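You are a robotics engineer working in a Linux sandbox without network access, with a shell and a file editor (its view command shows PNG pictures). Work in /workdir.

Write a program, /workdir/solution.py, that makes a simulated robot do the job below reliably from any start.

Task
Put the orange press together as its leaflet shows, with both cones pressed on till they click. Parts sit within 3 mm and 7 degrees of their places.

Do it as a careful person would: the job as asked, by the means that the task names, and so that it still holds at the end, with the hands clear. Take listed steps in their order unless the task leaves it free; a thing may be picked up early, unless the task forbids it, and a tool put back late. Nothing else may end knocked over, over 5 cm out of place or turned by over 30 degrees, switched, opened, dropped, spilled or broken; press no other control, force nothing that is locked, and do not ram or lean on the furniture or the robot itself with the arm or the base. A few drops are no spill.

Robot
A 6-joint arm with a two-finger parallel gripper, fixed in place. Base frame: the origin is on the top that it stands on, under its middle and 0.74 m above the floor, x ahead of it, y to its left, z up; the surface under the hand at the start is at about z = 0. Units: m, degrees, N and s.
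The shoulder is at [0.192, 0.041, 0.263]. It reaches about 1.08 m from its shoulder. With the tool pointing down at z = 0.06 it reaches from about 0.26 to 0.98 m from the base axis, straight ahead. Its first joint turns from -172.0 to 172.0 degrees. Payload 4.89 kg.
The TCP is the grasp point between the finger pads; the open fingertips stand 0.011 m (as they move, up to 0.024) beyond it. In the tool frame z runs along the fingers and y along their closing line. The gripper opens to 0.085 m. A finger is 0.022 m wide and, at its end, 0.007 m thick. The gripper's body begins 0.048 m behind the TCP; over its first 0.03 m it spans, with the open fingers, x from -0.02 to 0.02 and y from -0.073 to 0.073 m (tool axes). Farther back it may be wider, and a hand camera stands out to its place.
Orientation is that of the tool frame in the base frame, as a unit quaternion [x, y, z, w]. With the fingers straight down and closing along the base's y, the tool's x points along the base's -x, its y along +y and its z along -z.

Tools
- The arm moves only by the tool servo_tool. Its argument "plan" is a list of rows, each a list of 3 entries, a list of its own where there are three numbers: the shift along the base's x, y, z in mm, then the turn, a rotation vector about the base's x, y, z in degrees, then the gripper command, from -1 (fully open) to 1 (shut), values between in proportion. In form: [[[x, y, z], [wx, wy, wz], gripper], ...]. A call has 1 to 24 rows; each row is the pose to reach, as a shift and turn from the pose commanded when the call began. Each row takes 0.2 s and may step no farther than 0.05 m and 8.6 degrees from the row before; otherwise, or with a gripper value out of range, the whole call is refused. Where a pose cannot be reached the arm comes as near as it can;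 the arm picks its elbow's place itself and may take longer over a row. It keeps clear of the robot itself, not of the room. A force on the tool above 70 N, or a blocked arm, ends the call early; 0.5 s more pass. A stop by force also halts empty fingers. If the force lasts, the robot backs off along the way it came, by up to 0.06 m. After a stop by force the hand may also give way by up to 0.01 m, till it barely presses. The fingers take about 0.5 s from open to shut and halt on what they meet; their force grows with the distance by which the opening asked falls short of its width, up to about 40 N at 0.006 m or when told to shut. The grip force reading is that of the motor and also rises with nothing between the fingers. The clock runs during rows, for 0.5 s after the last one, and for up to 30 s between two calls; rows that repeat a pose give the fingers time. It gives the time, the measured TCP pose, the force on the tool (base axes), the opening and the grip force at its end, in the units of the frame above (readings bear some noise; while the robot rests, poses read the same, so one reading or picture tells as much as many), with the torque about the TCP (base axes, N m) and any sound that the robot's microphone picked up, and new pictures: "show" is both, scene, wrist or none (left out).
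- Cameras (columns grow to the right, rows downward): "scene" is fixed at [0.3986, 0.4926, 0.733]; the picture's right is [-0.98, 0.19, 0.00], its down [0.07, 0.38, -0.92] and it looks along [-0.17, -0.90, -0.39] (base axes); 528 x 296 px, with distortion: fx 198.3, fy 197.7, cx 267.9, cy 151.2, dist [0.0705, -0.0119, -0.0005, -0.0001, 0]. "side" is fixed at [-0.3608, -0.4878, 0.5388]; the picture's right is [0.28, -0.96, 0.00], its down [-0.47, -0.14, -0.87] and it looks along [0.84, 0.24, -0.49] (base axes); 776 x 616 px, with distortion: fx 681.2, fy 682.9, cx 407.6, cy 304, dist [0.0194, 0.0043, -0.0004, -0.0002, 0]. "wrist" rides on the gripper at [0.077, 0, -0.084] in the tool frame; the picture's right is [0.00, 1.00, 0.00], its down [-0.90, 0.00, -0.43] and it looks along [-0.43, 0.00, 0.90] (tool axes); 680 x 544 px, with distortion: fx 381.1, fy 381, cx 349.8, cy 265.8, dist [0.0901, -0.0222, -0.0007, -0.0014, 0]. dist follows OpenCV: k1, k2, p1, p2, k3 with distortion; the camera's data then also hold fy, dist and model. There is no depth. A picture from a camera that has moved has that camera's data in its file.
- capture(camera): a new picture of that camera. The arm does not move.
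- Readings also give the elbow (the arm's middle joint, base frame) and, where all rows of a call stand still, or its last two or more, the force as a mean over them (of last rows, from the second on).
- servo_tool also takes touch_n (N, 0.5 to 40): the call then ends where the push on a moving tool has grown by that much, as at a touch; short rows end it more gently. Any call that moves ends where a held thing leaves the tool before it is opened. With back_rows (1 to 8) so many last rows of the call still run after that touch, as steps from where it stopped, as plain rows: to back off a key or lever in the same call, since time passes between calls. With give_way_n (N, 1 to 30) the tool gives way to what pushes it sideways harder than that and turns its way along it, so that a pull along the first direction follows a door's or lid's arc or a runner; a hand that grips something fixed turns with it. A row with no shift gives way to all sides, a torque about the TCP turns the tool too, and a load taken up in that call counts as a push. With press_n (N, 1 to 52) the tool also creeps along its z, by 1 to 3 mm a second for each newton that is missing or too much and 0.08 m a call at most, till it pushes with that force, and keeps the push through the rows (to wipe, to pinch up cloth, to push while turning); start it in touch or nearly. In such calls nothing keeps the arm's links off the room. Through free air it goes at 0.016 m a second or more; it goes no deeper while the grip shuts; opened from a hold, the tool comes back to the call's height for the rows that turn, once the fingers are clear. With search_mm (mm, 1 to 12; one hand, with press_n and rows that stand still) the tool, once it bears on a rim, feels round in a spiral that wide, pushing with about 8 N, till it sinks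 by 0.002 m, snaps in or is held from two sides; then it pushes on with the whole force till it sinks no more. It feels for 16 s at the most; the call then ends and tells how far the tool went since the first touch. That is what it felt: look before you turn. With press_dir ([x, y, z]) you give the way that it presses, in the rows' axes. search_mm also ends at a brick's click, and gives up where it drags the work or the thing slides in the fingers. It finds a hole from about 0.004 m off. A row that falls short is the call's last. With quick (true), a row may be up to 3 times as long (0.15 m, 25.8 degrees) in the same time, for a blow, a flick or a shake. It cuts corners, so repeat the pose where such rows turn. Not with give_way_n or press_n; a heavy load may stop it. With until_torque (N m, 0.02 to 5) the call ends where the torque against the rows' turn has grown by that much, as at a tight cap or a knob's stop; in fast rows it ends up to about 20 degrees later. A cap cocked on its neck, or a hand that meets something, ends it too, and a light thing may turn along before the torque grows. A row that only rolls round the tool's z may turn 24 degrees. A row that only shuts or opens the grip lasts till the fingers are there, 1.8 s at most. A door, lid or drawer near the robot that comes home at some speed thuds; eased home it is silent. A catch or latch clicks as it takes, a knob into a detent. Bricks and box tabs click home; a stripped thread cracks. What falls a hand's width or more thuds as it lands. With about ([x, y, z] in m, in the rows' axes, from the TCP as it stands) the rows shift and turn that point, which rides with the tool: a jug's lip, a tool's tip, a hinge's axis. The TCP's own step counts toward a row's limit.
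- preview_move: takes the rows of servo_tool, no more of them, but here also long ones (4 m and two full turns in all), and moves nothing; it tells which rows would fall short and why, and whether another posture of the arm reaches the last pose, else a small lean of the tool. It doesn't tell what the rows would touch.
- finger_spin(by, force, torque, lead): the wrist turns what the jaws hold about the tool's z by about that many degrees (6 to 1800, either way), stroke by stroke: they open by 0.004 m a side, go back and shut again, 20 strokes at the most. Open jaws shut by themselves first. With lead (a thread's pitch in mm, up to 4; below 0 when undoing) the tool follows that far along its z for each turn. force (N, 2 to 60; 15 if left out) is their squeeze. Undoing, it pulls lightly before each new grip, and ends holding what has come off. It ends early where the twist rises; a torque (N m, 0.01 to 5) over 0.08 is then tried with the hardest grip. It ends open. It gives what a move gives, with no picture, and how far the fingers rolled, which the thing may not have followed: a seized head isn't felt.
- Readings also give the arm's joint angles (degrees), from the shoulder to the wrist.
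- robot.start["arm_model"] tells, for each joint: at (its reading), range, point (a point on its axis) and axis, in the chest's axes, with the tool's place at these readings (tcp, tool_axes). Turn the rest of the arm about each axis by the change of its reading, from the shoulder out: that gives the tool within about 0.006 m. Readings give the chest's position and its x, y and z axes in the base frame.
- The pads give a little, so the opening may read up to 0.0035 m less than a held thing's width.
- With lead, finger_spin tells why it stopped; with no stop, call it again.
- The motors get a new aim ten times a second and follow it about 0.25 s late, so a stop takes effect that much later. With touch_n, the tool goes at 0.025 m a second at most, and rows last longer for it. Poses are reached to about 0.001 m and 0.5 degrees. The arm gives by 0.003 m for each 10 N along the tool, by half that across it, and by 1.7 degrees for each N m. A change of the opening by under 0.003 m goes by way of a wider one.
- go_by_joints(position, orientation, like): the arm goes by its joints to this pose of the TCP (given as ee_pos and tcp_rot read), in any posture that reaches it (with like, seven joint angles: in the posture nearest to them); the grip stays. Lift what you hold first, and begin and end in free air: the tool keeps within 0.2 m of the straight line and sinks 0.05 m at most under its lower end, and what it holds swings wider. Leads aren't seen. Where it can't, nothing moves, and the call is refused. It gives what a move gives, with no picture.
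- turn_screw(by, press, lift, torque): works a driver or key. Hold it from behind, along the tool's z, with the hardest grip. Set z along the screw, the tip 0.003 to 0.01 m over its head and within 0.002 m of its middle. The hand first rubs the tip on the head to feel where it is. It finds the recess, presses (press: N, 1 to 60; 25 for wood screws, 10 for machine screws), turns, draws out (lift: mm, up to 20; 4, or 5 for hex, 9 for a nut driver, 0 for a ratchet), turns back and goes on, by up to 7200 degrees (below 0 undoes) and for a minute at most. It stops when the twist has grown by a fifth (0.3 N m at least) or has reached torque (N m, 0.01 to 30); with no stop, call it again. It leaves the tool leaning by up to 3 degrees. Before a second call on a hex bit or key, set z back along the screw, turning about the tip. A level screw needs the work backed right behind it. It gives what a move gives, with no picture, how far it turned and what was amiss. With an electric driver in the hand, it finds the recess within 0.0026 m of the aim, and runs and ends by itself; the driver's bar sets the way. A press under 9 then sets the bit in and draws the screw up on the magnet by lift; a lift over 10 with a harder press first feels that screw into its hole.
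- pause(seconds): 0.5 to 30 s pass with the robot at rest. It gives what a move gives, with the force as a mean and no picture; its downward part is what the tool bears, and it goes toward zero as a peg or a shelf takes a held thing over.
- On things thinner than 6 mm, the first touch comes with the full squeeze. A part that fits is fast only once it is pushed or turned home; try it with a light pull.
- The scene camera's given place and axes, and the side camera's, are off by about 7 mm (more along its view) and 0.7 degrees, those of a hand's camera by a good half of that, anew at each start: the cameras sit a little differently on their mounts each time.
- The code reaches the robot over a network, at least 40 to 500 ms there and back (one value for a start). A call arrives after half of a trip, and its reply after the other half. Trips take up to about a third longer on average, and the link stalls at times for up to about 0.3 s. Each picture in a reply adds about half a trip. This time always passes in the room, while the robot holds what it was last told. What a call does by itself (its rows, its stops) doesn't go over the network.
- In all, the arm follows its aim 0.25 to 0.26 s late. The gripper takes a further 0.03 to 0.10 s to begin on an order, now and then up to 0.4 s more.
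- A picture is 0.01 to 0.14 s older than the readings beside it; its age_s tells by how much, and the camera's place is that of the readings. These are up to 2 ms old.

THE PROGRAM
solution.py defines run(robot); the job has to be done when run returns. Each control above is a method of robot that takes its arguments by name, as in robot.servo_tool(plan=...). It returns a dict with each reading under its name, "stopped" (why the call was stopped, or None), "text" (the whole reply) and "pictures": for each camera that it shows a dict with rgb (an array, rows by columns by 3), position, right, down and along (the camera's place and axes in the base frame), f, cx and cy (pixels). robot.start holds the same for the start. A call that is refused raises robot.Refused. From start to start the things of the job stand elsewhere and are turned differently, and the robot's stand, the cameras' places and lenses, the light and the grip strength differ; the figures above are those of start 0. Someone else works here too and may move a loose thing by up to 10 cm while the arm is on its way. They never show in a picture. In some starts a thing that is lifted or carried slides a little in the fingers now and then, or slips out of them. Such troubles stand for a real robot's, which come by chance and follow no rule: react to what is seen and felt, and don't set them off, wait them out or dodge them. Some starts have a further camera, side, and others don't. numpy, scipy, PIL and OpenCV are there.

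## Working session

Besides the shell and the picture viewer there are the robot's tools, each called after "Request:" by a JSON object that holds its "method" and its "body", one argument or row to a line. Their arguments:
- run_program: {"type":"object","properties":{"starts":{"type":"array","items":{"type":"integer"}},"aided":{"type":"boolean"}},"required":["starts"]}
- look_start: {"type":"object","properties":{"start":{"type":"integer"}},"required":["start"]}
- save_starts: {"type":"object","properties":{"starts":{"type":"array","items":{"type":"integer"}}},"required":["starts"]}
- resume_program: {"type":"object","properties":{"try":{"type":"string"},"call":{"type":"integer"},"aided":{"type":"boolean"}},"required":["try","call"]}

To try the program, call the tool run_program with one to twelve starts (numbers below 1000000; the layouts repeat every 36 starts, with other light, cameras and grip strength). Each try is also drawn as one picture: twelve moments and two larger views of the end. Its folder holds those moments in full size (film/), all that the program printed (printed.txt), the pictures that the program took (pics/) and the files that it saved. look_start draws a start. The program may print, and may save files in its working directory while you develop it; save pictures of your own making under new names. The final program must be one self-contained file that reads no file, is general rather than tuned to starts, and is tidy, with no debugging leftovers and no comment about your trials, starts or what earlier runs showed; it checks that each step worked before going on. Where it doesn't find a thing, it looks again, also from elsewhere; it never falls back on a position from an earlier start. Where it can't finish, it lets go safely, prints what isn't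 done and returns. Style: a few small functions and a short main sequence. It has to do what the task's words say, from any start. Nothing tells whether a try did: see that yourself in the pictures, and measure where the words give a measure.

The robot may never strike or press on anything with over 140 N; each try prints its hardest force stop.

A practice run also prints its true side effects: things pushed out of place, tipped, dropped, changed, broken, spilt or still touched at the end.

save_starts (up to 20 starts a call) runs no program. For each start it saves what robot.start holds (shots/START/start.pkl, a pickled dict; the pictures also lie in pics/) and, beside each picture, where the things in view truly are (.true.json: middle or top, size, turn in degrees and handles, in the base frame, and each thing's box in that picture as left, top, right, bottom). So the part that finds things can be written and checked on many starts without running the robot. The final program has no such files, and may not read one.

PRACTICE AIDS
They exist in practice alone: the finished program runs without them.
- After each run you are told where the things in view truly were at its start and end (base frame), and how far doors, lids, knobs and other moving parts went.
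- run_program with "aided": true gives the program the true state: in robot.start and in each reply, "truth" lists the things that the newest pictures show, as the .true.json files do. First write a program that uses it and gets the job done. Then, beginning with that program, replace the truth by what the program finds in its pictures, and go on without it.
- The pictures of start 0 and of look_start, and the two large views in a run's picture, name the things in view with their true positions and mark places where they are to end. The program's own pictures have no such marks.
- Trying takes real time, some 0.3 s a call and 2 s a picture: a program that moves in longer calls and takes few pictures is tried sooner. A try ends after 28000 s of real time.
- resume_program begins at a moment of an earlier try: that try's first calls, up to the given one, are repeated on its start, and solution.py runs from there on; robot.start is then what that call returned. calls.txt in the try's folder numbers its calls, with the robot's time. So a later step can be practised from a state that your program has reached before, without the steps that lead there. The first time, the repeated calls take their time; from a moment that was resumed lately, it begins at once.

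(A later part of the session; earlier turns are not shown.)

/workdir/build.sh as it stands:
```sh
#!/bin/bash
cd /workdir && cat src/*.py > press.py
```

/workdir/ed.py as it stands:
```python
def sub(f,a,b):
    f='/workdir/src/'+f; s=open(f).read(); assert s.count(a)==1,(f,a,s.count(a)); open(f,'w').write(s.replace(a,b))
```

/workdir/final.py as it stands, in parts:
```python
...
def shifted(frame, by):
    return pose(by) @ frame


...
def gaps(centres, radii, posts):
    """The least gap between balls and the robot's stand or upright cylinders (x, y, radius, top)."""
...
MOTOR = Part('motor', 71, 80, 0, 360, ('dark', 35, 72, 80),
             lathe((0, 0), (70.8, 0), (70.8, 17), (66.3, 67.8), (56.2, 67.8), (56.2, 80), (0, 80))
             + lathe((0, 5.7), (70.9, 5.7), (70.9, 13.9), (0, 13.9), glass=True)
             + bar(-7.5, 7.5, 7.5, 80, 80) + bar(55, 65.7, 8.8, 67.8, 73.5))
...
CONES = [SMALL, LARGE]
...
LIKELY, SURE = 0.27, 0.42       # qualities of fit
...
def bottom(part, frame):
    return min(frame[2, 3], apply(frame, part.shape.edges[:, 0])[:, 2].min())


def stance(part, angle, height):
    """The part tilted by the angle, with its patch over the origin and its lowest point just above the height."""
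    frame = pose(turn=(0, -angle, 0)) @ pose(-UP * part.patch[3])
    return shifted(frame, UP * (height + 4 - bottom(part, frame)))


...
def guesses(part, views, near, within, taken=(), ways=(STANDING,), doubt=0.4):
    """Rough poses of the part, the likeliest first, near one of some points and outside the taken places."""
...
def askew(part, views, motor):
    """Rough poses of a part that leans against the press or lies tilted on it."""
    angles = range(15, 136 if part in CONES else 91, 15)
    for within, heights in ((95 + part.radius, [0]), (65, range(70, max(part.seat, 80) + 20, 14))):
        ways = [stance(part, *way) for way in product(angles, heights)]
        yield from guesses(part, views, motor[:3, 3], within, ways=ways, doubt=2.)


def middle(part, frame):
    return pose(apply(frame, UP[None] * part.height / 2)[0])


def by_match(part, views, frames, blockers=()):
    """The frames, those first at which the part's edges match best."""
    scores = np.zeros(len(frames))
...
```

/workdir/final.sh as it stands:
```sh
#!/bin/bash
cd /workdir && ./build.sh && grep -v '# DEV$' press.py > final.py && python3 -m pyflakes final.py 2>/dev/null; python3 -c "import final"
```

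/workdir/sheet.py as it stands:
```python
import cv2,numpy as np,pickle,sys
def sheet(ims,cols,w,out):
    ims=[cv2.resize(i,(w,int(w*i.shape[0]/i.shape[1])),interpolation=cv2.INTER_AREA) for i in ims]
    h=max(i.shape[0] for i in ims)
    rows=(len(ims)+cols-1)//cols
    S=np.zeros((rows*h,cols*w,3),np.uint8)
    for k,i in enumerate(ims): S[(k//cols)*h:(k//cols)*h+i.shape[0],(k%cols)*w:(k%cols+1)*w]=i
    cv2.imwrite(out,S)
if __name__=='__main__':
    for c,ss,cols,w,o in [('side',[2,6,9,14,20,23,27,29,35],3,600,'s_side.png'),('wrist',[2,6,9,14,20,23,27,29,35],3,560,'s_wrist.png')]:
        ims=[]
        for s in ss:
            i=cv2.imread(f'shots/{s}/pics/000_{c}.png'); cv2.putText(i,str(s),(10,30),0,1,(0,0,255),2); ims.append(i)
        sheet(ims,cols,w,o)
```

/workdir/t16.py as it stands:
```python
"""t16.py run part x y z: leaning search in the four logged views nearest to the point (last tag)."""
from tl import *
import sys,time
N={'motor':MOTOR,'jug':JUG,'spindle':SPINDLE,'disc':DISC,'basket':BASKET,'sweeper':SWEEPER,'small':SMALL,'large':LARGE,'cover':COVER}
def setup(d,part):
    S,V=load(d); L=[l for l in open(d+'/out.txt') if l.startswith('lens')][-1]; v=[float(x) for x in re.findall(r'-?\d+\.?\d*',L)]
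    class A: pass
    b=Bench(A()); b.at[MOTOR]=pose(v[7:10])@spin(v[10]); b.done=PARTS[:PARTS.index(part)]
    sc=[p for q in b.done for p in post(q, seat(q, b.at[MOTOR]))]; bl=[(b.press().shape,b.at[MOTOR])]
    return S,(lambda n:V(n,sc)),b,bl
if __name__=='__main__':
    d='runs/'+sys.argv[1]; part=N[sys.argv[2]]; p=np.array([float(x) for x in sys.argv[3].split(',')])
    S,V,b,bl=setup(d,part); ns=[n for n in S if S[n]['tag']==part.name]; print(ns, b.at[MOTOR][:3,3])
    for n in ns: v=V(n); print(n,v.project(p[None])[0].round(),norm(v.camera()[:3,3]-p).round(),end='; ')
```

```bash
cd /workdir && cat src/h_grasp.py src/i_job.py
```

```text
# ---------------------------------------------------------------- grasps

@dataclass
class Grip:
    part: Part
    height: float       # of the fingertips on the part
    width: float
    opening: float
    lean: int           # how far the fingers may slant against the part's axis
    offset: float = 0   # from the part's axis, along the closing line
    square: bool = False

    @property
    def rescue(self):
        """Whether it serves only to fetch a fallen part out into the open."""
        return self.lean == 180


GRIPS = [Grip(JUG, 47, 26.5, 50, 40), Grip(SPINDLE, 69.5, 11, 36, 105, square=True), Grip(DISC, 5.5, 36, 60, 60),
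         Grip(BASKET, 28.5, 3.8, 22, 45, offset=71.8), Grip(SWEEPER, 17.5, 28, 50, 60), Grip(SMALL, 4, 41.5, 62, 105),
         Grip(LARGE, 2.5, 57.7, 78, 105), Grip(COVER, 72, 25, 50, 60),
         Grip(SPINDLE, 40, 16.6, 30, 180), Grip(SPINDLE, 12, 16.6, 30, 180),
         Grip(SMALL, -10, 57.7, 78, 180), Grip(LARGE, -4, 57.7, 78, 180)]
NEVER = 1000            # the cost of what cannot be done


def seat(part, motor):
    return motor @ pose(UP * part.seat)


def awkwardness(tools):
    """A cost that is low where the camera is on the robot's side of the hand and the arm is well within its reach."""
    span = posture(tools)[1]
    yaw = wrap(bearing(tools[..., :3, 1]) - 90 - azimuth(tools[..., :3, 3]))
    strain = 0.3 * np.clip(235 - span, 0, None) + 0.2 * np.clip(span - 790, 0, None)
    return (yaw / 30) ** 2 + strain + NEVER * ~reachable(tools)


def tightness(room):
    return 2 * np.clip(18 - room, 0, None) + NEVER * (room < 2)


def placings(grip, held, motor, posts):
    """Tool poses that seat the part, held at this pose in the tool frame, and their costs."""
    tools = seat(grip.part, motor) @ spin(np.arange(0, 360, grip.part.period or 30)) @ inv(held)[..., None, :, :]
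    balls = hand_balls(grip.width)
    room = clearance(tools, balls[balls[:, 3] > 20], posts)
    return tools, np.clip(135 - tilt(tools), 0, None) + awkwardness(tools) + tightness(room) + NEVER * grip.rescue


def standings(grip, held, spots, posts):
    """Tool poses that stand the held part on one of the spots, or at a pinch lay it there, and their costs."""
    spot, heading, lean = map(np.array, zip(*product(spots, range(0, 360, 15), range(-90, 91, 5))))
    tools = pointing(heading, lean, spot + UP * (grip.height + 27)) @ pose(-UP * fingertip(grip.width))
    off = np.degrees(np.arccos(np.clip(held[..., :3, 2] @ tools[:, 2, :3].T, -1, 1)))
    outward = held[..., :3, 2] @ (spin(-azimuth(spot)) @ tools)[:, 0, :3].T
    unhandy = np.clip(outward * (norm((spot - SHOULDER)[:, :2]) - 600) / 12, 0, 15)     # a tip that is hard to get at
    cost = 0.3 * np.abs(lean) + awkwardness(tools) + tightness(clearance(tools, hand_balls(grip.opening), posts))
    upright, lying = np.clip(off - grip.part.rights, 0, None), 25 + np.abs(off - grip.part.topple) + unhandy
    return tools, cost + 6 * np.minimum(upright, lying)


def grasps(grip, frame, end_cost, posts, tried):
    """Tool poses that take the part so that it can be put down again, and their costs; tried ones cost more."""
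    most = grip.lean if lies(frame) else min(grip.lean, 60)
    slants, sides = range(-most, most + 1, 5), {-grip.offset, grip.offset}
    choices = product(range(0, 360, 15), slants, (0.6 * grip.rescue, 1), sides)
    yaw, lean, deep, side = np.array(list(choices)).T
    slant = np.sin(np.radians(lean))
    rise = 11 * np.abs(slant) + 0.35 * np.clip(np.abs(lean) - 90, 0, 45)
    tips = np.c_[deep * np.clip(12 * slant, -6, 6), side, grip.height + rise]
    local = spin(yaw) @ pointing(0, lean, tips) @ pose(-UP * fingertip(grip.width))
    tools = frame @ local
    cost = 0.6 * (180 - tilt(tools)) + 5 * (1 - deep) + 0.5 * grip.square * np.abs(wrap(yaw, 90))
    cost += 15 * grip.rescue + awkwardness(tools) + NEVER * ~reachable(hover(grip, tools))
    cost += sum(20 * (norm(rotvec(tools @ inv(tool))) < 25) for tool in tried)
    around = [(x, y, r, min(top, frame[2, 3]) if norm(frame[:2, 3] - (x, y)) < r else top) for x, y, r, top in posts]
    cost += tightness(clearance(np.array([tools, hover(grip, tools)]), hand_balls(grip.opening), around).min(0))
    corners = np.array([(x, y * (grip.width / 2 + 7), fingertip(grip.width)) for x in (-11, 11) for y in (-1, 1)])
    cost += 30 * np.clip(bottom(grip.part, frame) + 1 - apply(tools, corners)[..., 2].min(-1), 0, None)
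    k = np.argmin(cost); print('   grasp', grip.height, yaw[k], lean[k], deep[k], 'cost', cost[k].round(1))  # DEV
    if (cost < NEVER).any():
        cost[cost < NEVER] += end_cost(grip, inv(local[cost < NEVER]))
    return tools[cost < NEVER], cost[cost < NEVER]


def hover(grip, tools):
    """The tool drawn back until its fingertips are clear of the part."""
    return tools @ pose(-UP * (grip.part.height - grip.height + 20))


def load_balls(part, frame):
    """Balls that stand for the part at this pose."""
    ring = spin(np.arange(0, 360, 30))[:, :3, 0] * (part.radius - 8)
    points = [ring + 8 * UP, ring + UP * min(part.height - 8, 64), [(0, 0, 8), (97 * (part is JUG), 0, 27)]]
    return np.c_[apply(frame, np.vstack(points)), np.full(26, 8)]


def way_out(part, frame, posts):
    """The sideways shift that takes a part on the table clear of what stands close by or hangs over it."""
    shifts = np.vstack([size * spin(np.arange(0, 360, 30))[:, :3, 0] for size in (0, 12, 24, 36)])
    balls = load_balls(part, frame)
    room = gaps(balls[:, :3] + shifts[:, None], balls[:, 3], posts)
    on_table = gaps(middle(part, frame)[None, :3, 3] * (1, 1, 0), 0, posts) > 0
    return shifts[np.argmin(norm(shifts) + 5 * np.clip(6 - room, 0, None))] * on_table


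def squeezed(grip, held):
    """Where the closing fingers leave a part that stood at this pose in the tool frame."""
    contact = apply(held, UP[None] * (grip.height + 5))[0]
    if grip.offset:
        return shifted(held, (0, np.sign(contact[1]) * grip.offset - contact[1], 0))
    level = np.degrees(np.cross(held[:3, 2], unit(held[:3, 2] * (1, 0, 1))))
    held = nudged(held, pose(contact), np.r_[0, -contact[1], 0, level])
    return held @ spin(grip.square * wrap(bearing(held[1, :2]), 90))


def in_hand(part, view, held):
    """The part's pose in the tool frame (as gripped, or else slid, swung, or both), and how well that fits."""
    frame, pivot, roll = view.tool @ held, view.tool @ pose(UP * 18), 8 if part is BASKET else 2
    fits = [refine(part.shape, [view], frame, pivot, (1, 0.5, 1, 1.5, 2, 2))]
    for spread in np.array([(3, 0.7, 5, 1, 2, 2), (1, 0.7, 1, roll, 8, 2), (5, 1, 5, roll, 8, 4)]):
        start = search(part.shape, [view], frame, pivot, spread)
        fits.append(refine(part.shape, [view], frame, pivot, spread, start=start))
    scores = np.array([agreement(part.shape, [view], fit) for fit in fits])
    best = np.argmax(scores - (0, 0.05, 0.06, 0.08))
    d = inv(pivot) @ fits[best] @ inv(frame) @ pivot; print('   in hand', d[:3, 3].round(1), rotvec(d).round(1), scores[best].round(2), best, scores.round(2))  # DEV
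    return inv(view.tool) @ fits[best], scores[best]


# ---------------------------------------------------------------- the work area

class Bench:
    """Keeps track of where things are, by looking."""

    def __init__(self, arm):
        self.arm, self.lens = arm, np.zeros(7)
        self.at = {}            # the poses of the motor and of the loose parts
        self.done = []          # the parts that are in place
        self.holder = []        # the spindle's holder, as a post
        self.stood = {}         # where things stood at first: the area that is known to be open
        self.met = {}           # where things were last measured

    def posts(self, but=None):
        frames = {**self.at, **{part: seat(part, self.at[MOTOR]) for part in self.done}}
        return self.holder + [p for part, frame in frames.items() if part is not but for p in post(part, frame)]

    def room(self, but=None):
        """The posts, and a fence around where things have been seen: walls may stand beyond it."""
        return self.posts(but) + (fence([*self.stood.values(), *self.met.values()]) if self.stood else [])

    def free_spots(self, part, near):
        """The nearest places on the table, at and between those where things stood, that have room for the part."""
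        places = np.array([(a + b) / 2 for a, b in combinations_with_replacement(self.stood.values(), 2)]) * (1, 1, 0)
        cramped = np.clip(70 - gaps(places[:, None], 0, self.posts(but=part)), 0, None)
        return places[np.argsort(norm(places - near) + 20 * cramped)[:6]]

    def press(self):
        """The motor with what is on it so far, as one part."""
        top = [part for part in [MOTOR] + self.done if part in (MOTOR, JUG, DISC, BASKET)][-1]
        shape = reduce(add, [part.shape.moved(pose(UP * part.seat)) for part in [MOTOR] + self.done])
        return replace(MOTOR, shape=shape, patch=top.patch[:3] + (top.patch[3] + top.seat,))

    def way_to(self, goal, load=()):
        balls = np.array([*hand_balls(max(self.arm.width, self.arm.opening)), *load])
        return safest_route(self.arm.tool, goal, balls, self.posts(), 25 if len(load) else 40)

    def plan(self, tools, over=np.copy, load=()):
        """The first of the tool poses that the arm can reach, and the way to the pose over it."""
        for tool in tools:
            path = self.way_to(over(tool), load)
            if self.arm.can_follow([*path, tool]):
                return tool, path
        raise Failed('the hand cannot get there')

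    def view(self):
        picture = self.arm.picture()
        screens = [p for part in self.done for p in post(part, seat(part, self.at[MOTOR]))]
        return View(picture, self.arm.tool, self.arm.width, self.lens, screens)

    def look(self, target, heading, incline=35, distance=200):
        self.arm.opening, tools = OPEN, viewpoints(target, heading, self.room(), incline, distance)
        try:
            self.arm.move(self.plan(tools)[1])
        except Failed:
            print('look failed')  # DEV
            self.stand_back()
            self.arm.move(self.plan(tools[1:])[1])
        return self.view()

    def scan(self, turn=0):
        """Views of the whole work area, from two rings of places high over it."""
        angles = np.arange(-85, 66, 30) + turn
        angles = angles if azimuth(self.arm.tool[:3, 3]) < -10 else angles[::-1]
        self.arm.opening, views = OPEN, []
        for radius, height, lean, ring in ((424, 290, -20, angles), (500, 320, 22, angles[::-1])):
            for angle in ring:
                self.arm.follow(self.way_to(overhead(angle, radius, height, lean)))
                views.append(self.view())
        return views

    def survey(self):
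        """Finds the motor, corrects the camera on it, and finds the other parts."""
        views = self.scan()
        for rough in islice(guesses(MOTOR, views, SHOULDER, 1100), 1):
            self.at[MOTOR] = rough
        self.measure_press()
        for part in (BASKET, DISC, SMALL, COVER, SWEEPER, SPINDLE, JUG, LARGE):
            for frame in islice(spots(part, views, guesses(part, views, self.at[MOTOR][:3, 3], 700, self.posts())), 1):
                self.at[part] = frame
        self.stood = {part: frame[:3, 3] for part, frame in self.at.items()}

    def sightings(self, part):
        """Yields where the part is thought to be and, as long as that disappoints, where else it is seen:
        around and below that place, then all over the work area."""
        model, blockers, solid, taken = self.press(), [], [], []
        if part is not MOTOR:
            model, blockers = part, [(model.shape, self.at[MOTOR])]
            solid, taken = [(*self.at[MOTOR][:2, 3], MOTOR.radius, 45)], self.posts(but=part)
        if part in self.at:
            last = self.at[part][:3, 3]
            yield self.at[part]
            views = []
            for headings in ((-40, 40), (125, -125)):
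                views += [self.look(last * (1, 1, 0) + 40 * UP, heading, 25, 330) for heading in headings]
                rough_poses = guesses(model, views, last, 220, solid, stances(model, last[2]))
                yield from spots(model, views, rough_poses, blockers, 1.4)
            if part is not MOTOR:
                yield from spots(part, views, askew(part, views, self.at[MOTOR]), blockers, 2)
        for turn, within, least in ((15, 150, LIKELY), (-12, 350, 0.9 * SURE)):
            views = self.scan(turn)
            if part in self.stood:
                rough_poses = guesses(model, views, [*self.stood.values()], within, taken, stances(model, 0))
                yield from spots(model, views, rough_poses, blockers, least=least)
            else:
                yield from spots(model, views, guesses(model, views, SHOULDER, 1100, taken), blockers)
        raise Stuck(f'the {part.name} was not found')

    def measure_press(self):
        """Measures the press from four sides, which also corrects the camera."""
        press, lens = self.press(), self.lens.copy()
        for rough in self.sightings(MOTOR):
            self.at[MOTOR] = rough
            target = apply(rough, UP[None] * (press.patch[3] - 10))[0]
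            views = [self.look(target, *how) for how in ((-80, 25), (-30, 50, 280), (0, 15), (80, 25))]
            for frame in islice(spots(press, views[-1:], chain([rough], guesses(press, views[-1:], target, 140))), 1):
                frame = calibrate(press, views, frame)
                print('lens', self.lens.round(2), frame[:3, 3].round(1), bearing(frame[:3, 0]).round(1), np.round([agreement(press.shape, [view], frame) for view in views], 2))  # DEV
                if min(agreement(press.shape, [view], frame) for view in views) > LIKELY:
                    self.at[MOTOR] = frame
                    return
            self.lens[:] = lens

    def measure(self, part):
        """Returns two close views that agree on where the part is."""
        blockers = [(self.press().shape, self.at[MOTOR])]
        for rough in self.sightings(part):
            self.at[part] = rough
            views = [self.look(middle(part, rough)[:3, 3], heading) for heading in (-40, 40)]
            placed = norm((rough - seat(part, self.at[MOTOR]))[:3, 3]) < 10
            frame, fit = locate(part, views, rough, (0.5 if placed else 1) * play(part, rough), blockers)
            seen = min(agreement(part.shape, [view], frame, blockers) for view in views)
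            print('  measured', frame[:3, 3].round(1), round(tilt(frame), 1), bearing(frame[:3, 0]).round(1), np.round([fit, seen], 2))  # DEV
            if (seen > SURE or (seen > 0.8 * LIKELY and fit > LIKELY)) and bottom(part, frame) > -8:
                self.at[part], self.met[part] = frame, frame[:3, 3]
                return views

    def stand_back(self):
        """Takes the open hand up and away from the work."""
        self.arm.opening = OPEN
        with suppress(Failed):
            self.arm.move(self.way_to(overhead(azimuth(self.arm.tool[:3, 3]), 380, 340)))

    def shows_press(self, view, blockers):
        """Whether the view shows the press where it was."""
        press, motor = self.press().shape, self.at[MOTOR]
        frame = search(press, [view], motor, pose(motor[:3, 3]), np.array([6, 6, 0, 0, 0, 4]), blockers)
        here, there = (agreement(press, [view], f, blockers) for f in (motor, frame))
        print('  press seen', round(here, 2), round(there, 2), (frame - motor)[:2, 3].round(1))  # DEV
        return max(here, there) > 0.16 and (there < 1.5 * here or norm((frame - motor)[:3, 3]) < 4)

    def seated(self, part):
        """Whether the part, as last measured, is in its place; a cone may still stand a little proud."""
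        miss = inv(seat(part, self.at[MOTOR])) @ self.at[part]
        turn = wrap(bearing(miss[:3, 0]), part.period or 1)
        if norm(miss[:2, 3]) < 40: print('  check', miss[:3, 3].round(1), round(tilt(miss), 1), turn.round(1))  # DEV
        return norm(miss[:3, 3]) < (7 if part in CONES else 3) and max(tilt(miss), abs(turn)) < 7


# ---------------------------------------------------------------- fitting one part

class Fitting:
    def __init__(self, bench, part):
        self.bench, self.arm, self.part = bench, bench.arm, part
        self.grips = [grip for grip in GRIPS if grip.part is part]
        self.grip = self.grips[0]
        self.held = None        # the part's pose in the tool frame while the hand has it
        self.origin = None      # where it stands, or would be put back
        self.tried = []         # the grasps so far
        self.press_moved = self.press_measured = False

    def ways_to_seat(self, grip, held):
        return placings(grip, held, self.bench.at[MOTOR], self.bench.posts(but=self.part))

    def ways_to_stand(self, grip, held):
        places = self.bench.free_spots(self.part, self.origin[:3, 3])
        return standings(grip, held, places, self.bench.room(but=self.part))

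    def end_cost(self, grip, held):
        """The least cost of seating the part or, if it lay, of setting it down."""
        ends = [self.ways_to_seat] + [self.ways_to_stand] * int(lies(self.origin))
        return np.min([end(grip, held)[1].min(-1) for end in ends], axis=0)

    def choose_grasps(self):
        """Settles on the grip that suits the part's pose best; returns tool poses for it."""
        options = [(grip, *grasps(grip, self.origin, self.end_cost, self.bench.room(but=self.part), self.tried))
                   for grip in self.grips if lies(self.origin) or not grip.rescue]
        self.grip, tools, costs = min(options, key=lambda option: option[2].min(initial=NEVER))
        return ranked(tools, costs)

    def approach(self, views):
        """Brings the open hand over the part and checks on it from there; returns the grasp and the part's pose."""
        arm, bench, part, frame = self.arm, self.bench, self.part, self.origin
        tools = self.choose_grasps()
        arm.opening = self.grip.opening
        tool, path = bench.plan(tools, partial(hover, self.grip))
        self.tried.append(tool)
        arm.move(path)
        close, blockers = bench.view(), [(bench.press().shape, bench.at[MOTOR])]
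        print('  hover', round(agreement(part.shape, [close], frame, blockers), 2))  # DEV
        if agreement(part.shape, [close], frame, blockers) < 0.18:
            raise Failed(f'the {part.name} has moved')
        better = refine(part.shape, views + [close], frame, middle(part, frame), play(part, frame) / 3, blockers)
        print('  refit', (better - frame)[:3, 3].round(1), round(tilt(better), 1))  # DEV
        return better @ inv(frame) @ tool, better

    def pick(self, views):
        """Takes the measured part and lifts it."""
        arm, bench, part = self.arm, self.bench, self.part
        self.origin = bench.at[part]
        tool, frame = self.approach(views)
        arm.settle(hover(self.grip, tool))
        arm.feel(tool, 2.5, 6)
        print('  at grasp', (inv(tool) @ arm.tool)[:3, 3].round(1), arm.reply['stopped'])  # DEV
        if norm((arm.tool - tool)[:3, 3]) > 4:
            raise Failed(f'something is in the way of the fingers at the {part.name}')
        arm.heard = ''
        arm.grip(0)
        print('  width', arm.width)  # DEV
        if abs(arm.width - self.grip.width) > 2.5:
            raise Failed(f'the {part.name} was not gripped well')
        self.held = squeezed(self.grip, inv(arm.tool) @ frame)
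        del bench.at[part]
        if part is SPINDLE and not bench.holder:
            bench.holder = [(*frame[:2, 3], 13, frame[2, 3] + 24)]
        aside = way_out(part, frame, bench.posts())
        print('  aside', aside.round())  # DEV
        self.origin = shifted(frame, aside)
        arm.move(arm.straight(shifted(arm.tool, aside + UP * (45 if part is SPINDLE else 25)), 6))

    def seating(self, steady):
        """The tool pose that seats the held part (if steady, with little turning), and the lift that frees it."""
        tools, costs = self.ways_to_seat(self.grip, self.held)
        tool = tools[np.argmin(costs + steady * norm(rotvec(tools @ inv(self.arm.tool))))]
        return tool, max(part.seat + part.height for part in [MOTOR] + self.bench.done) - self.part.seat

    def carry(self, goal):
        self.arm.move(self.bench.way_to(goal, load_balls(self.part, self.held)))

    def sight(self):
        """Checks, over the press, how the part lies in the fingers and that the press is still there."""
        view = self.bench.view()
        held, fit = in_hand(self.part, view, self.held)
        if fit < 0.8 * LIKELY:
            raise Failed(f'the {self.part.name} has shifted in the fingers')
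        self.held, blockers = held, [(self.part.shape, view.tool @ held)]
        self.press_moved = not (self.press_measured or self.bench.shows_press(view, blockers))
        if self.press_moved:
            raise Failed('the press has moved')

    def lower(self, tool):
        """Lowers the part until it rests; returns whether that is in its seat."""
        arm = self.arm
        touched = arm.feel(shifted(tool, -15 * UP), 1.2, 6)
        print('  lowered', (arm.tool - tool)[:3, 3].round(1), touched, arm.heard, arm.width)  # DEV
        if touched and (arm.tool - tool)[2, 3] > 5 and 'snap' not in arm.heard:
            arm.wriggle()
            print('  wriggled', (arm.tool - tool)[:3, 3].round(1), arm.reply['stopped'], arm.heard, arm.width)  # DEV
            touched = arm.feel(shifted(arm.tool, UP * ((tool - arm.tool)[2, 3] - 15)), 1.2, 4)
            print('  lowered', (arm.tool - tool)[:3, 3].round(1), touched, arm.heard, arm.width)  # DEV
        if self.part in CONES and 'snap' not in arm.heard and (arm.tool - tool)[2, 3] < 7:
            touched = arm.feel(shifted(arm.tool, -10 * UP), 0.7, 14)
            print('  pressed', (arm.tool - tool)[:3, 3].round(1), touched, arm.heard, arm.width)  # DEV
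        return 'snap' in arm.heard or (touched and (arm.tool - tool)[2, 3] < 5)

    def place(self):
        """Carries the held part over the press, lowers it home and lets go."""
        arm, (tool, clear) = self.arm, self.seating(False)
        self.carry(shifted(tool, UP * (clear + 28)))
        for _ in range(3):
            self.sight()
            tool, clear = self.seating(True)
            arm.settle(shifted(tool, UP * (clear + 10)))
            if self.lower(tool):
                return self.release()
            arm.move(arm.straight(shifted(arm.tool, UP * (clear + 28 + (tool - arm.tool)[2, 3])), 6))
        raise Failed(f'the {self.part.name} did not go in')

    def set_down(self):
        """Puts the held part on a free spot, on its foot if the hand can lean far enough."""
        arm, bench, part = self.arm, self.bench, self.part
        tools = ranked(*self.ways_to_stand(self.grip, self.held))
        tool, path = bench.plan(tools, partial(shifted, by=35 * UP), load_balls(part, self.held))
        print('  stand at', tool[:3, 3].round(), 'lean', round(180 - tilt(tool)), 'askew', round(tilt(tool @ self.held)))  # DEV
        arm.move(path)
        arm.feel(shifted(tool, UP * (10 - tool[2, 3])), 1.5, 3)
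        print('  stood', (self.arm.tool @ self.held)[:3, 3].round(1), self.arm.reply['stopped'], self.arm.reply['wrist_force'])  # DEV
        self.release()
        if not lies(bench.at[part]):
            bench.at[part] = shifted(STANDING, bench.at[part][:3, 3] * (1, 1, 0))

    def put_down(self):
        if self.end_cost(self.grip, self.held) < self.ways_to_seat(self.grip, self.held)[1].min():
            self.set_down()
        else:
            self.place()

    def release(self):
        """Opens the fingers and draws back."""
        arm = self.arm
        if self.held is not None:
            self.bench.at[self.part], self.held = arm.tool @ self.held, None
        arm.grip(max(self.grip.opening, arm.opening))
        arm.follow(arm.straight(shifted(hover(self.grip, arm.tool), 10 * UP), 10))

    def let_go(self):
        """Frees the hand; a part that is still in it goes back to where it was taken from."""
        with suppress(Failed):
            if self.held is not None and self.arm.width > EMPTY:
                tool = self.origin @ inv(self.held)
                self.carry(shifted(tool, 45 * UP))
                self.arm.feel(shifted(tool, -15 * UP), 2, 5)
        self.release()

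    def click(self):
        """Presses on the cone's tip with the fingers together."""
        arm, tip = self.arm, apply(seat(self.part, self.bench.at[MOTOR]), UP[None] * self.part.height)[0]
        tool = pointing(azimuth(tip), 0, tip + UP * fingertip(0))
        arm.opening = 1
        arm.move(self.bench.way_to(shifted(tool, 30 * UP)))
        arm.settle(shifted(tool, 10 * UP))
        arm.feel(shifted(tool, -9 * UP), 1.1, 22)
        print('  clicked', (arm.tool - tool)[:3, 3].round(1), arm.heard)  # DEV
        arm.follow(arm.straight(shifted(tool, 40 * UP)))

    def complete(self):
        """Works on the part until a look shows it in its place, and a cone has clicked."""
        bench, part = self.bench, self.part
        self.arm.heard, pressed = '', False
        for _ in range(12):
            try:
                if self.press_moved:
                    bench.measure_press()
                    self.press_moved, self.press_measured = False, True
                views = bench.measure(part)
                if not bench.seated(part):
                    self.pick(views)
                    self.put_down()
                elif part in CONES and 'snap' not in self.arm.heard and not pressed:
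                    self.click()
                    pressed = True
                else:
                    del bench.at[part]
                    return bench.done.append(part)
            except Failed as trouble:
                print(f'Trying again: {trouble}.')
                self.let_go()
        raise Stuck(f'the {part.name} could not be put on')


def run(robot):
    bench = Bench(Arm(robot))
    try:
        bench.survey()
        for part in PARTS:
            print('==', part.name, bench.arm.reply['time'])  # DEV
            robot.tag = part.name  # DEV
            Fitting(bench, part).complete()
        print('The press is put together.')
    except (Failed, Stuck) as trouble:
        print(f'Stopped: {trouble}. Not in place:', ', '.join(part.name for part in PARTS if part not in bench.done))
    bench.stand_back()
```

```bash
cd /workdir && cp -r src old/src_v7 && cat > e.py <<'EOF'
from ed import sub
sub('src/g_find.py', '''    angles = range(15, 136 if part in CONES else 91, 15)
    for within, heights in ((95 + part.radius, [0]), (65, range(70, max(part.seat, 80) + 20, 14))):
        ways = [stance(part, *way) for way in product(angles, heights)]
        yield from guesses(part, views, motor[:3, 3], within, ways=ways, doubt=2.)
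''', '''    angles = range(15, 136 if part in CONES else 91, 15)
    beside = 95 + part.radius, [0], [(*motor[:2, 3], 66 - 0.6 * part.radius, 1000)]
    on_top = 65, range(70, max(part.seat, 80) + 20, 14), []
    for within, heights, taken in (beside, on_top):
        ways = [stance(part, *way) for way in product(angles, heights)]
        yield from guesses(part, views, motor[:3, 3], within, taken, ways, doubt=2.)


def possible(part, frame, motor):
    """Whether the part, at this pose, is neither in the table nor in the motor."""
    return bottom(part, frame) > -8 and gaps(middle(part, frame)[None, :3, 3], 0, [(*motor[:2, 3], 66, 68)]) > 0
''')
sub('src/i_job.py', '''and fit > LIKELY)) and bottom(part, frame) > -8:''', '''and fit > LIKELY)) and possible(part, frame, self.at[MOTOR]):''')
sub('src/i_job.py', '''        self.origin = shifted(frame, aside)
''', '''        self.origin = shifted(arm.tool @ self.held, aside)
''')
EOF
python3 e.py && echo '{}' > faults.json && ./final.sh && awk 'length>120' final.py; wc -l final.py; cp solution.py old/solution_dev.py; cmp devrun.py solution.py; cat devrun.py; cp final.py solution.py; grep -n "DEV\|print" final.py
```

```text
1327 final.py
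import sys; sys.path.insert(0,'/workdir')
import os; os.environ['OMP_NUM_THREADS']=os.environ['OPENBLAS_NUM_THREADS']='1'
import dev, press, chaos, numpy as np, traceback, time, json, re
def run(robot):
    so=sys.stdout; sys.stdout=open('out.txt','w',buffering=1); np.set_printoptions(suppress=True,linewidth=200); t=time.time()
    s=re.findall(r'start(\d+)',os.getcwd())[-1]; faults=json.load(open('/workdir/faults.json')).get(s)
    if faults: chaos.install(faults,int(s))
    try: press.run(dev.Log(robot))
    except Exception: traceback.print_exc(file=sys.stdout); print(traceback.format_exc().splitlines()[-1],file=so)
    print('real',round(time.time()-t),'cpu',round(time.process_time()))
1313:                print(f'Trying again: {trouble}.')
1324:        print('The press is put together.')
1326:        print(f'Stopped: {trouble}. Not in place:', ', '.join(part.name for part in PARTS if part not in bench.done))Traceback (most recent call last):
  File "/workdir/e.py", line 2, in <module>
    sub('src/g_find.py', '''    angles = range(15, 136 if part in CONES else 91, 15)
    ~~~^^^^^^^^^^^^^^^^^^^^^^^^^^^^^^^^^^^^^^^^^^^^^^^^^^^^^^^^^^^^^^^^^^^^^^^^^^^^^
        for within, heights in ((95 + part.radius, [0]), (65, range(70, max(part.seat, 80) + 20, 14))):
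        ^^^^^^^^^^^^^^^^^^^^^^^^^^^^^^^^^^^^^^^^^^^^^^^^^^^^^^^^^^^^^^^^^^^^^^^^^^^^^^^^^^^^^^^^^^^^^^^
    ...<12 lines>...
        return bottom(part, frame) > -8 and gaps(middle(part, frame)[None, :3, 3], 0, [(*motor[:2, 3], 66, 68)]) > 0
        ^^^^^^^^^^^^^^^^^^^^^^^^^^^^^^^^^^^^^^^^^^^^^^^^^^^^^^^^^^^^^^^^^^^^^^^^^^^^^^^^^^^^^^^^^^^^^^^^^^^^^^^^^^^^
    ''')
    ^^^^
  File "/workdir/ed.py", line 2, in sub
    f='/workdir/src/'+f; s=open(f).read(); assert s.count(a)==1,(f,a,s.count(a)); open(f,'w').write(s.replace(a,b))
                           ~~~~^^^
FileNotFoundError: [Errno 2] No such file or directory: '/workdir/src/src/g_find.py'
```

```bash
cd /workdir && sed -i "s#'src/#'#" e.py && python3 e.py && ./final.sh && awk 'length>120' final.py; wc -l final.py; grep -n "possible" final.py
```

```text
1334 final.py
778:def possible(part, frame, motor):
1122:            if (seen > SURE or (seen > 0.8 * LIKELY and fit > LIKELY)) and possible(part, frame, self.at[MOTOR]):
```

```bash
cd /workdir && cat t17.py tl.py; cp final.py solution.py
```

```text
from t16 import *
import sheet
d='runs/'+sys.argv[1]; part=N[sys.argv[2]]; p=np.array([float(x) for x in sys.argv[3].split(',')]); ns=[int(x) for x in sys.argv[4].split(',')]
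S,V,b,bl=setup(d,part); views=[V(n) for n in ns]; m=b.at[MOTOR][:3,3]
t=time.time(); G=list(askew(part,views,b.at[MOTOR])); print(len(G),'t',round(time.time()-t))
ims=[]; R=[]
for g in G:
    f,q=locate(part,views,g,2*play(part,g),bl); R.append((q,f)); q>0.27 and print(len(R),middle(part,g)[:3,3].round(),tilt(g).round(),bearing(g[:3,2]).round(),'->',middle(part,f)[:3,3].round(),tilt(f).round(),bearing(f[:3,2]).round(),round(q,2))
print('t',round(time.time()-t)); f=max(R,key=lambda r:r[0])[1]
for n,v in zip(ns,views):
    im=np.clip(v.image*110,0,255).astype(np.uint8)[:,:,::-1].copy()
    for q in v.project(v.edges(part.shape,f,bl)[0],f): cv2.circle(im,tuple(q.round().astype(int)),1,(0,0,255),-1)
    ims.append(im)
sheet.sheet(ims,4,400,'a.png')
import dev,numpy as np,press,re
from press import *
np.set_printoptions(suppress=True,precision=2,linewidth=200)
def tool(r): return pose(1000*np.array(r['ee_pos']),Rotation.from_quat(r['tcp_rot']).as_rotvec(degrees=True))
def load(d):
    L=[l for l in open(d+'/out.txt') if l.startswith('lens')][0]; lens=np.array([float(x) for x in re.findall(r'-?\d+\.?\d*',L)[:7]])
    S={s['n']:s for s in dev.shots(d+'/log')}
    return S,lambda n,sc=():View(S[n]['pictures']['wrist'],tool(S[n]),1000*S[n]['width'],lens,sc)
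```

Request:
{"method": "run_program", "body": {
  "starts": [207,208,209,210,211,212]
}}

```text
start 207: the program ran to its end; ended at 655 s after 289 calls; force stops 0; side effects: none; picture: runs/042_start207/film.png
truly, at the start (base frame, m): press motor middle [0.576, 0.103, 0.04], turned -135.0 degrees; juice jug middle [0.618, 0.354, 0.044], turned -101.0 degrees; drive spindle middle [0.38, 0.06, 0.056], turned -132.0 degrees; pulp disc middle [0.876, 0.29, 0.019], turned -135.0 degrees; strainer basket middle [0.543, -0.157, 0.024], turned -61.0 degrees; pulp sweeper middle [0.763, 0.17, 0.021], turned -115.0 degrees; dust cover middle [0.279, -0.217, 0.051], turned -9.0 degrees; small cone middle [0.46, 0.039, 0.029], turned -135.0 degrees; large cone middle [0.742, 0.464, 0.034], turned 46.0 degrees; parts board middle [0.756, 0.284, 0.004], turned -135.0 degrees
truly, at the end (base frame, m): press motor middle [0.576, 0.103, 0.04], turned -135.0 degrees; juice jug middle [0.563, 0.091, 0.104], turned -136.0 degrees; drive spindle middle [0.575, 0.103, 0.116], turned -136.0 degrees; pulp disc middle [0.576, 0.104, 0.123], turned -136.0 degrees; strainer basket middle [0.575, 0.103, 0.136], turned -16.0 degrees; pulp sweeper middle [0.575, 0.103, 0.137], turned -135.0 degrees; dust cover middle [0.575, 0.103, 0.188], turned 6.0 degrees; small cone middle [0.575, 0.103, 0.171], turned -90.0 degrees; large cone middle [0.575, 0.103, 0.179], turned 32.0 degrees; parts board middle [0.375, -0.071, 0.016], turned -132.0 degrees
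The press is put together.

start 208: the program ran to its end; ended at 610 s after 344 calls; force stops 0; side effects: none; picture: runs/042_start208/film.png
truly, at the start (base frame, m): press motor middle [0.523, -0.353, 0.04], turned 179.0 degrees; juice jug middle [0.644, -0.167, 0.041], turned 0.0 degrees; drive spindle middle [0.363, -0.272, 0.056], turned -179.0 degrees; pulp disc middle [0.963, -0.374, 0.016], turned -10.0 degrees; strainer basket middle [0.331, -0.491, 0.027], turned -15.0 degrees; pulp sweeper middle [0.708, -0.413, 0.021], turned -159.0 degrees; dust cover middle [0.184, -0.29, 0.053], turned -179.0 degrees; small cone middle [0.117, -0.49, 0.029], turned -71.0 degrees; large cone middle [0.838, -0.188, 0.034], turned 119.0 degrees; parts board middle [0.265, -0.358, 0.016], turned -179.0 degrees
truly, at the end (base frame, m): press motor middle [0.523, -0.353, 0.04], turned 179.0 degrees; juice jug middle [0.505, -0.353, 0.104], turned 179.0 degrees; drive spindle middle [0.524, -0.354, 0.116], turned 180.0 degrees; pulp disc middle [0.523, -0.353, 0.123], turned -31.0 degrees; strainer basket middle [0.524, -0.353, 0.136], turned 13.0 degrees; pulp sweeper middle [0.524, -0.354, 0.137], turned 180.0 degrees; dust cover middle [0.524, -0.353, 0.188], turned -176.0 degrees; small cone middle [0.524, -0.354, 0.171], turned -12.0 degrees; large cone middle [0.524, -0.354, 0.179], turned 88.0 degrees; parts board middle [0.265, -0.358, 0.016], turned -179.0 degrees
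Trying again: the fingers are empty.
The press is put together.

start 209: the program ran to its end; ended at 621 s after 349 calls; force stops 0; side effects: none; picture: runs/042_start209/film.png
truly, at the start (base frame, m): press motor middle [0.496, -0.024, 0.04], turned -45.0 degrees; juice jug middle [0.239, -0.043, 0.04], turned -143.0 degrees; drive spindle middle [0.532, -0.224, 0.056], turned -43.0 degrees; pulp disc middle [0.247, 0.333, 0.017], turned 137.0 degrees; strainer basket middle [0.754, -0.008, 0.019], turned -136.0 degrees; pulp sweeper middle [0.428, 0.156, 0.021], turned -28.0 degrees; dust cover middle [0.673, -0.337, 0.053], turned -43.0 degrees; small cone middle [0.832, -0.2, 0.029], turned -96.0 degrees; large cone middle [0.344, 0.248, 0.034], turned 74.0 degrees; parts board middle [0.663, -0.231, 0.016], turned -43.0 degrees
truly, at the end (base frame, m): press motor middle [0.496, -0.024, 0.04], turned -45.0 degrees; juice jug middle [0.509, -0.037, 0.104], turned -45.0 degrees; drive spindle middle [0.496, -0.024, 0.116], turned -45.0 degrees; pulp disc middle [0.496, -0.025, 0.123], turned 45.0 degrees; strainer basket middle [0.496, -0.024, 0.137], turned -124.0 degrees; pulp sweeper middle [0.496, -0.024, 0.137], turned -44.0 degrees; dust cover middle [0.496, -0.025, 0.188], turned 1.0 degrees; small cone middle [0.496, -0.024, 0.171], turned -81.0 degrees; large cone middle [0.496, -0.024, 0.179], turned 29.0 degrees; parts board middle [0.315, 0.155, 0.004], turned -48.0 degrees; orange press leaflet middle [0.497, 0.313, 0.133], turned -48.0 degrees
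Trying again: the fingers are empty.
Trying again: the fingers are empty.
The press is put together.

start 210: the program ran to its end; ended at 588 s after 318 calls; force stops 0; side effects: none; picture: runs/042_start210/film.png
truly, at the start (base frame, m): press motor middle [0.538, -0.33, 0.04], turned -173.0 degrees; juice jug middle [0.728, -0.229, 0.044], turned -107.0 degrees; drive spindle middle [0.373, -0.297, 0.056], turned 175.0 degrees; pulp disc middle [0.883, -0.413, 0.019], turned 179.0 degrees; strainer basket middle [0.159, -0.459, 0.027], turned 170.0 degrees; pulp sweeper middle [0.718, -0.417, 0.021], turned -161.0 degrees; dust cover middle [0.274, -0.246, 0.053], turned 172.0 degrees; small cone middle [0.442, -0.15, 0.021], turned -150.0 degrees; large cone middle [0.912, -0.134, 0.026], turned -177.0 degrees; parts board middle [0.265, -0.372, 0.016], turned 175.0 degrees
truly, at the end (base frame, m): press motor middle [0.538, -0.33, 0.04], turned -173.0 degrees; juice jug middle [0.52, -0.332, 0.104], turned -175.0 degrees; drive spindle middle [0.538, -0.331, 0.116], turned -173.0 degrees; pulp disc middle [0.538, -0.331, 0.123], turned -173.0 degrees; strainer basket middle [0.538, -0.33, 0.136], turned -153.0 degrees; pulp sweeper middle [0.538, -0.331, 0.137], turned -173.0 degrees; dust cover middle [0.538, -0.33, 0.188], turned 178.0 degrees; small cone middle [0.538, -0.331, 0.171], turned -173.0 degrees; large cone middle [0.538, -0.331, 0.179], turned 160.0 degrees; parts board middle [0.265, -0.372, 0.016], turned 175.0 degrees
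Trying again: the fingers are empty.
The press is put together.

start 211: the program ran to its end; ended at 613 s after 313 calls; force stops 0; side effects: none; picture: runs/042_start211/film.png
truly, at the start (base frame, m): press motor middle [0.53, -0.334, 0.04], turned 180.0 degrees; juice jug middle [0.73, -0.254, 0.044], turned 178.0 degrees; drive spindle middle [0.36, -0.212, 0.056], turned -177.0 degrees; pulp disc middle [0.925, -0.366, 0.019], turned 171.0 degrees; strainer basket middle [0.293, -0.47, 0.025], turned 85.0 degrees; pulp sweeper middle [0.708, -0.408, 0.021], turned -162.0 degrees; dust cover middle [0.18, -0.295, 0.053], turned 95.0 degrees; small cone middle [0.152, -0.452, 0.029], turned -12.0 degrees; large cone middle [0.92, -0.194, 0.034], turned -176.0 degrees
truly, at the end (base frame, m): press motor middle [0.53, -0.334, 0.04], turned -180.0 degrees; juice jug middle [0.512, -0.334, 0.104], turned -180.0 degrees; drive spindle middle [0.53, -0.334, 0.116], turned -180.0 degrees; pulp disc middle [0.53, -0.335, 0.123], turned 150.0 degrees; strainer basket middle [0.53, -0.335, 0.136], turned 145.0 degrees; pulp sweeper middle [0.53, -0.335, 0.137], turned -179.0 degrees; dust cover middle [0.53, -0.334, 0.188], turned 125.0 degrees; small cone middle [0.53, -0.334, 0.171], turned 18.0 degrees; large cone middle [0.53, -0.334, 0.179], turned 155.0 degrees; parts board middle [0.264, -0.302, 0.016], turned -177.0 degrees
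Trying again: the jug has moved.
The press is put together.

start 212: the program ran to its end; ended at 632 s after 297 calls; force stops 0; side effects: none; picture: runs/042_start212/film.png
truly, at the start (base frame, m): press motor middle [0.53, -0.334, 0.04], turned 180.0 degrees; juice jug middle [0.702, -0.218, 0.044], turned 91.0 degrees; drive spindle middle [0.371, -0.295, 0.056], turned 177.0 degrees; pulp disc middle [0.916, -0.382, 0.019], turned -30.0 degrees; strainer basket middle [0.421, -0.517, 0.026], turned 171.0 degrees; pulp sweeper middle [0.76, -0.396, 0.021], turned 18.0 degrees; dust cover middle [0.19, -0.3, 0.053], turned 177.0 degrees; small cone middle [0.183, -0.474, 0.029], turned 145.0 degrees; large cone middle [0.948, -0.209, 0.032], turned 94.0 degrees
truly, at the end (base frame, m): press motor middle [0.53, -0.334, 0.04], turned 180.0 degrees; juice jug middle [0.512, -0.334, 0.104], turned -180.0 degrees; drive spindle middle [0.53, -0.334, 0.116], turned 179.0 degrees; pulp disc middle [0.53, -0.333, 0.123], turned -30.0 degrees; strainer basket middle [0.53, -0.333, 0.136], turned -159.0 degrees; pulp sweeper middle [0.531, -0.334, 0.137], turned 0.0 degrees; dust cover middle [0.53, -0.333, 0.188], turned -153.0 degrees; small cone middle [0.53, -0.334, 0.171], turned 174.0 degrees; large cone middle [0.53, -0.334, 0.179], turned 36.0 degrees; parts board middle [0.266, -0.374, 0.016], turned 177.0 degrees
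The press is put together.
```

View /workdir/runs/042_start209/film.png

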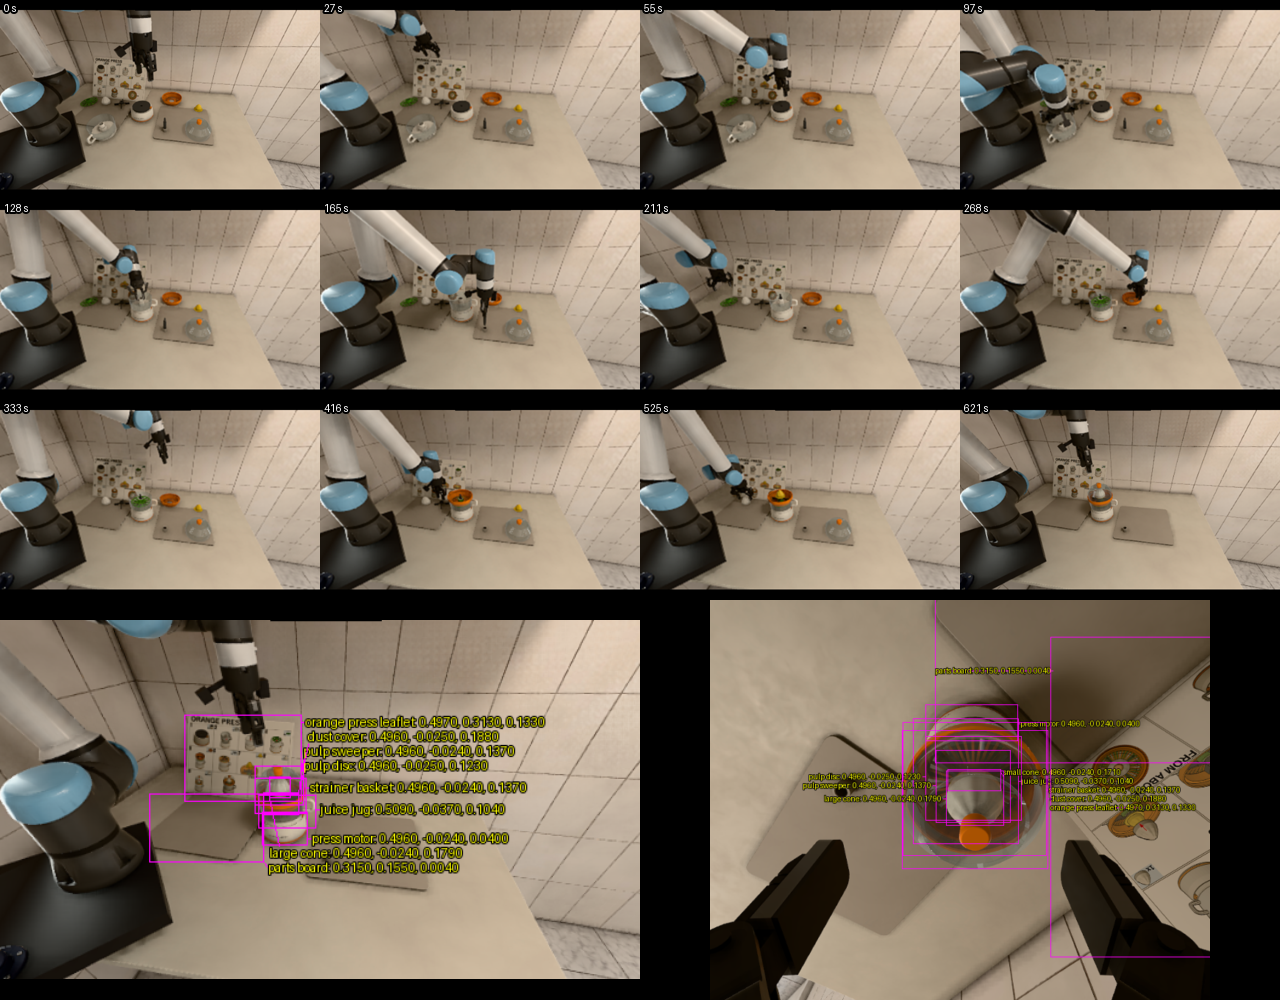

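```bash
cd /workdir; ls runs/042_start209; head -c 1500 runs/042_start209/calls.txt; grep -ci "snap" runs/042_start2*/calls.txt
```

```text
calls.txt
film
film.png
pics
printed.txt
solution.py
1 3.9 s servo_tool
2 4.9 s servo_tool
3 7.0 s servo_tool
4 8.0 s servo_tool
5 10.9 s servo_tool
6 11.9 s servo_tool
7 13.8 s servo_tool
8 14.8 s servo_tool
9 17.1 s servo_tool
10 18.9 s servo_tool
11 20.9 s servo_tool
12 21.9 s servo_tool
13 23.9 s servo_tool
14 24.9 s servo_tool
15 27.1 s servo_tool
16 28.1 s servo_tool
17 30.2 s servo_tool
18 31.2 s servo_tool
19 33.4 s servo_tool
20 34.4 s servo_tool
21 36.7 s servo_tool
22 37.6 s servo_tool
23 39.7 s servo_tool
24 40.7 s servo_tool
25 43.8 s preview_move
26 48.0 s servo_tool
27 48.9 s servo_tool
28 49.3 s preview_move
29 51.3 s servo_tool
30 52.3 s servo_tool
31 52.7 s preview_move
32 54.5 s servo_tool
33 55.5 s servo_tool
34 55.8 s preview_move
35 58.6 s servo_tool
36 59.6 s servo_tool
37 85.8 s preview_move
38 90.0 s servo_tool
39 91.0 s servo_tool
40 91.4 s preview_move
41 91.7 s preview_move
42 92.0 s preview_move
43 96.5 s servo_tool
44 97.5 s servo_tool
45 99.6 s preview_move
46 103.8 s servo_tool
47 104.8 s servo_tool
48 105.9 s servo_tool
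49 106.8 s servo_tool
50 107.5 s servo_tool
51 108.3 s servo_tool
52 112.5 s servo_tool
53 113.5 s servo_tool
54 115.1 s servo_tool
55 119.7 s servo_tool
56 120.7 s servo_tool
57 122.1 s servo_tool
58 122.9 s servo_tool
59 128.0 s servo_tool
60 129.0 s servo_tool
61 130.8 s servo_tool
62 131.1 s preview_move
63 135.3 s servo_tool
64 136.3 s servo_tool
65 136.7 s preview_move
66 139.5 s servo_tool
67 140.5 s servo_tool
68 142.3 s preview_move
69 145.7 s servo_tool
70 146.7 s servoruns/042_start207/calls.txt:0
runs/042_start208/calls.txt:0
runs/042_start209/calls.txt:0
runs/042_start210/calls.txt:0
runs/042_start211/calls.txt:0
runs/042_start212/calls.txt:0
```

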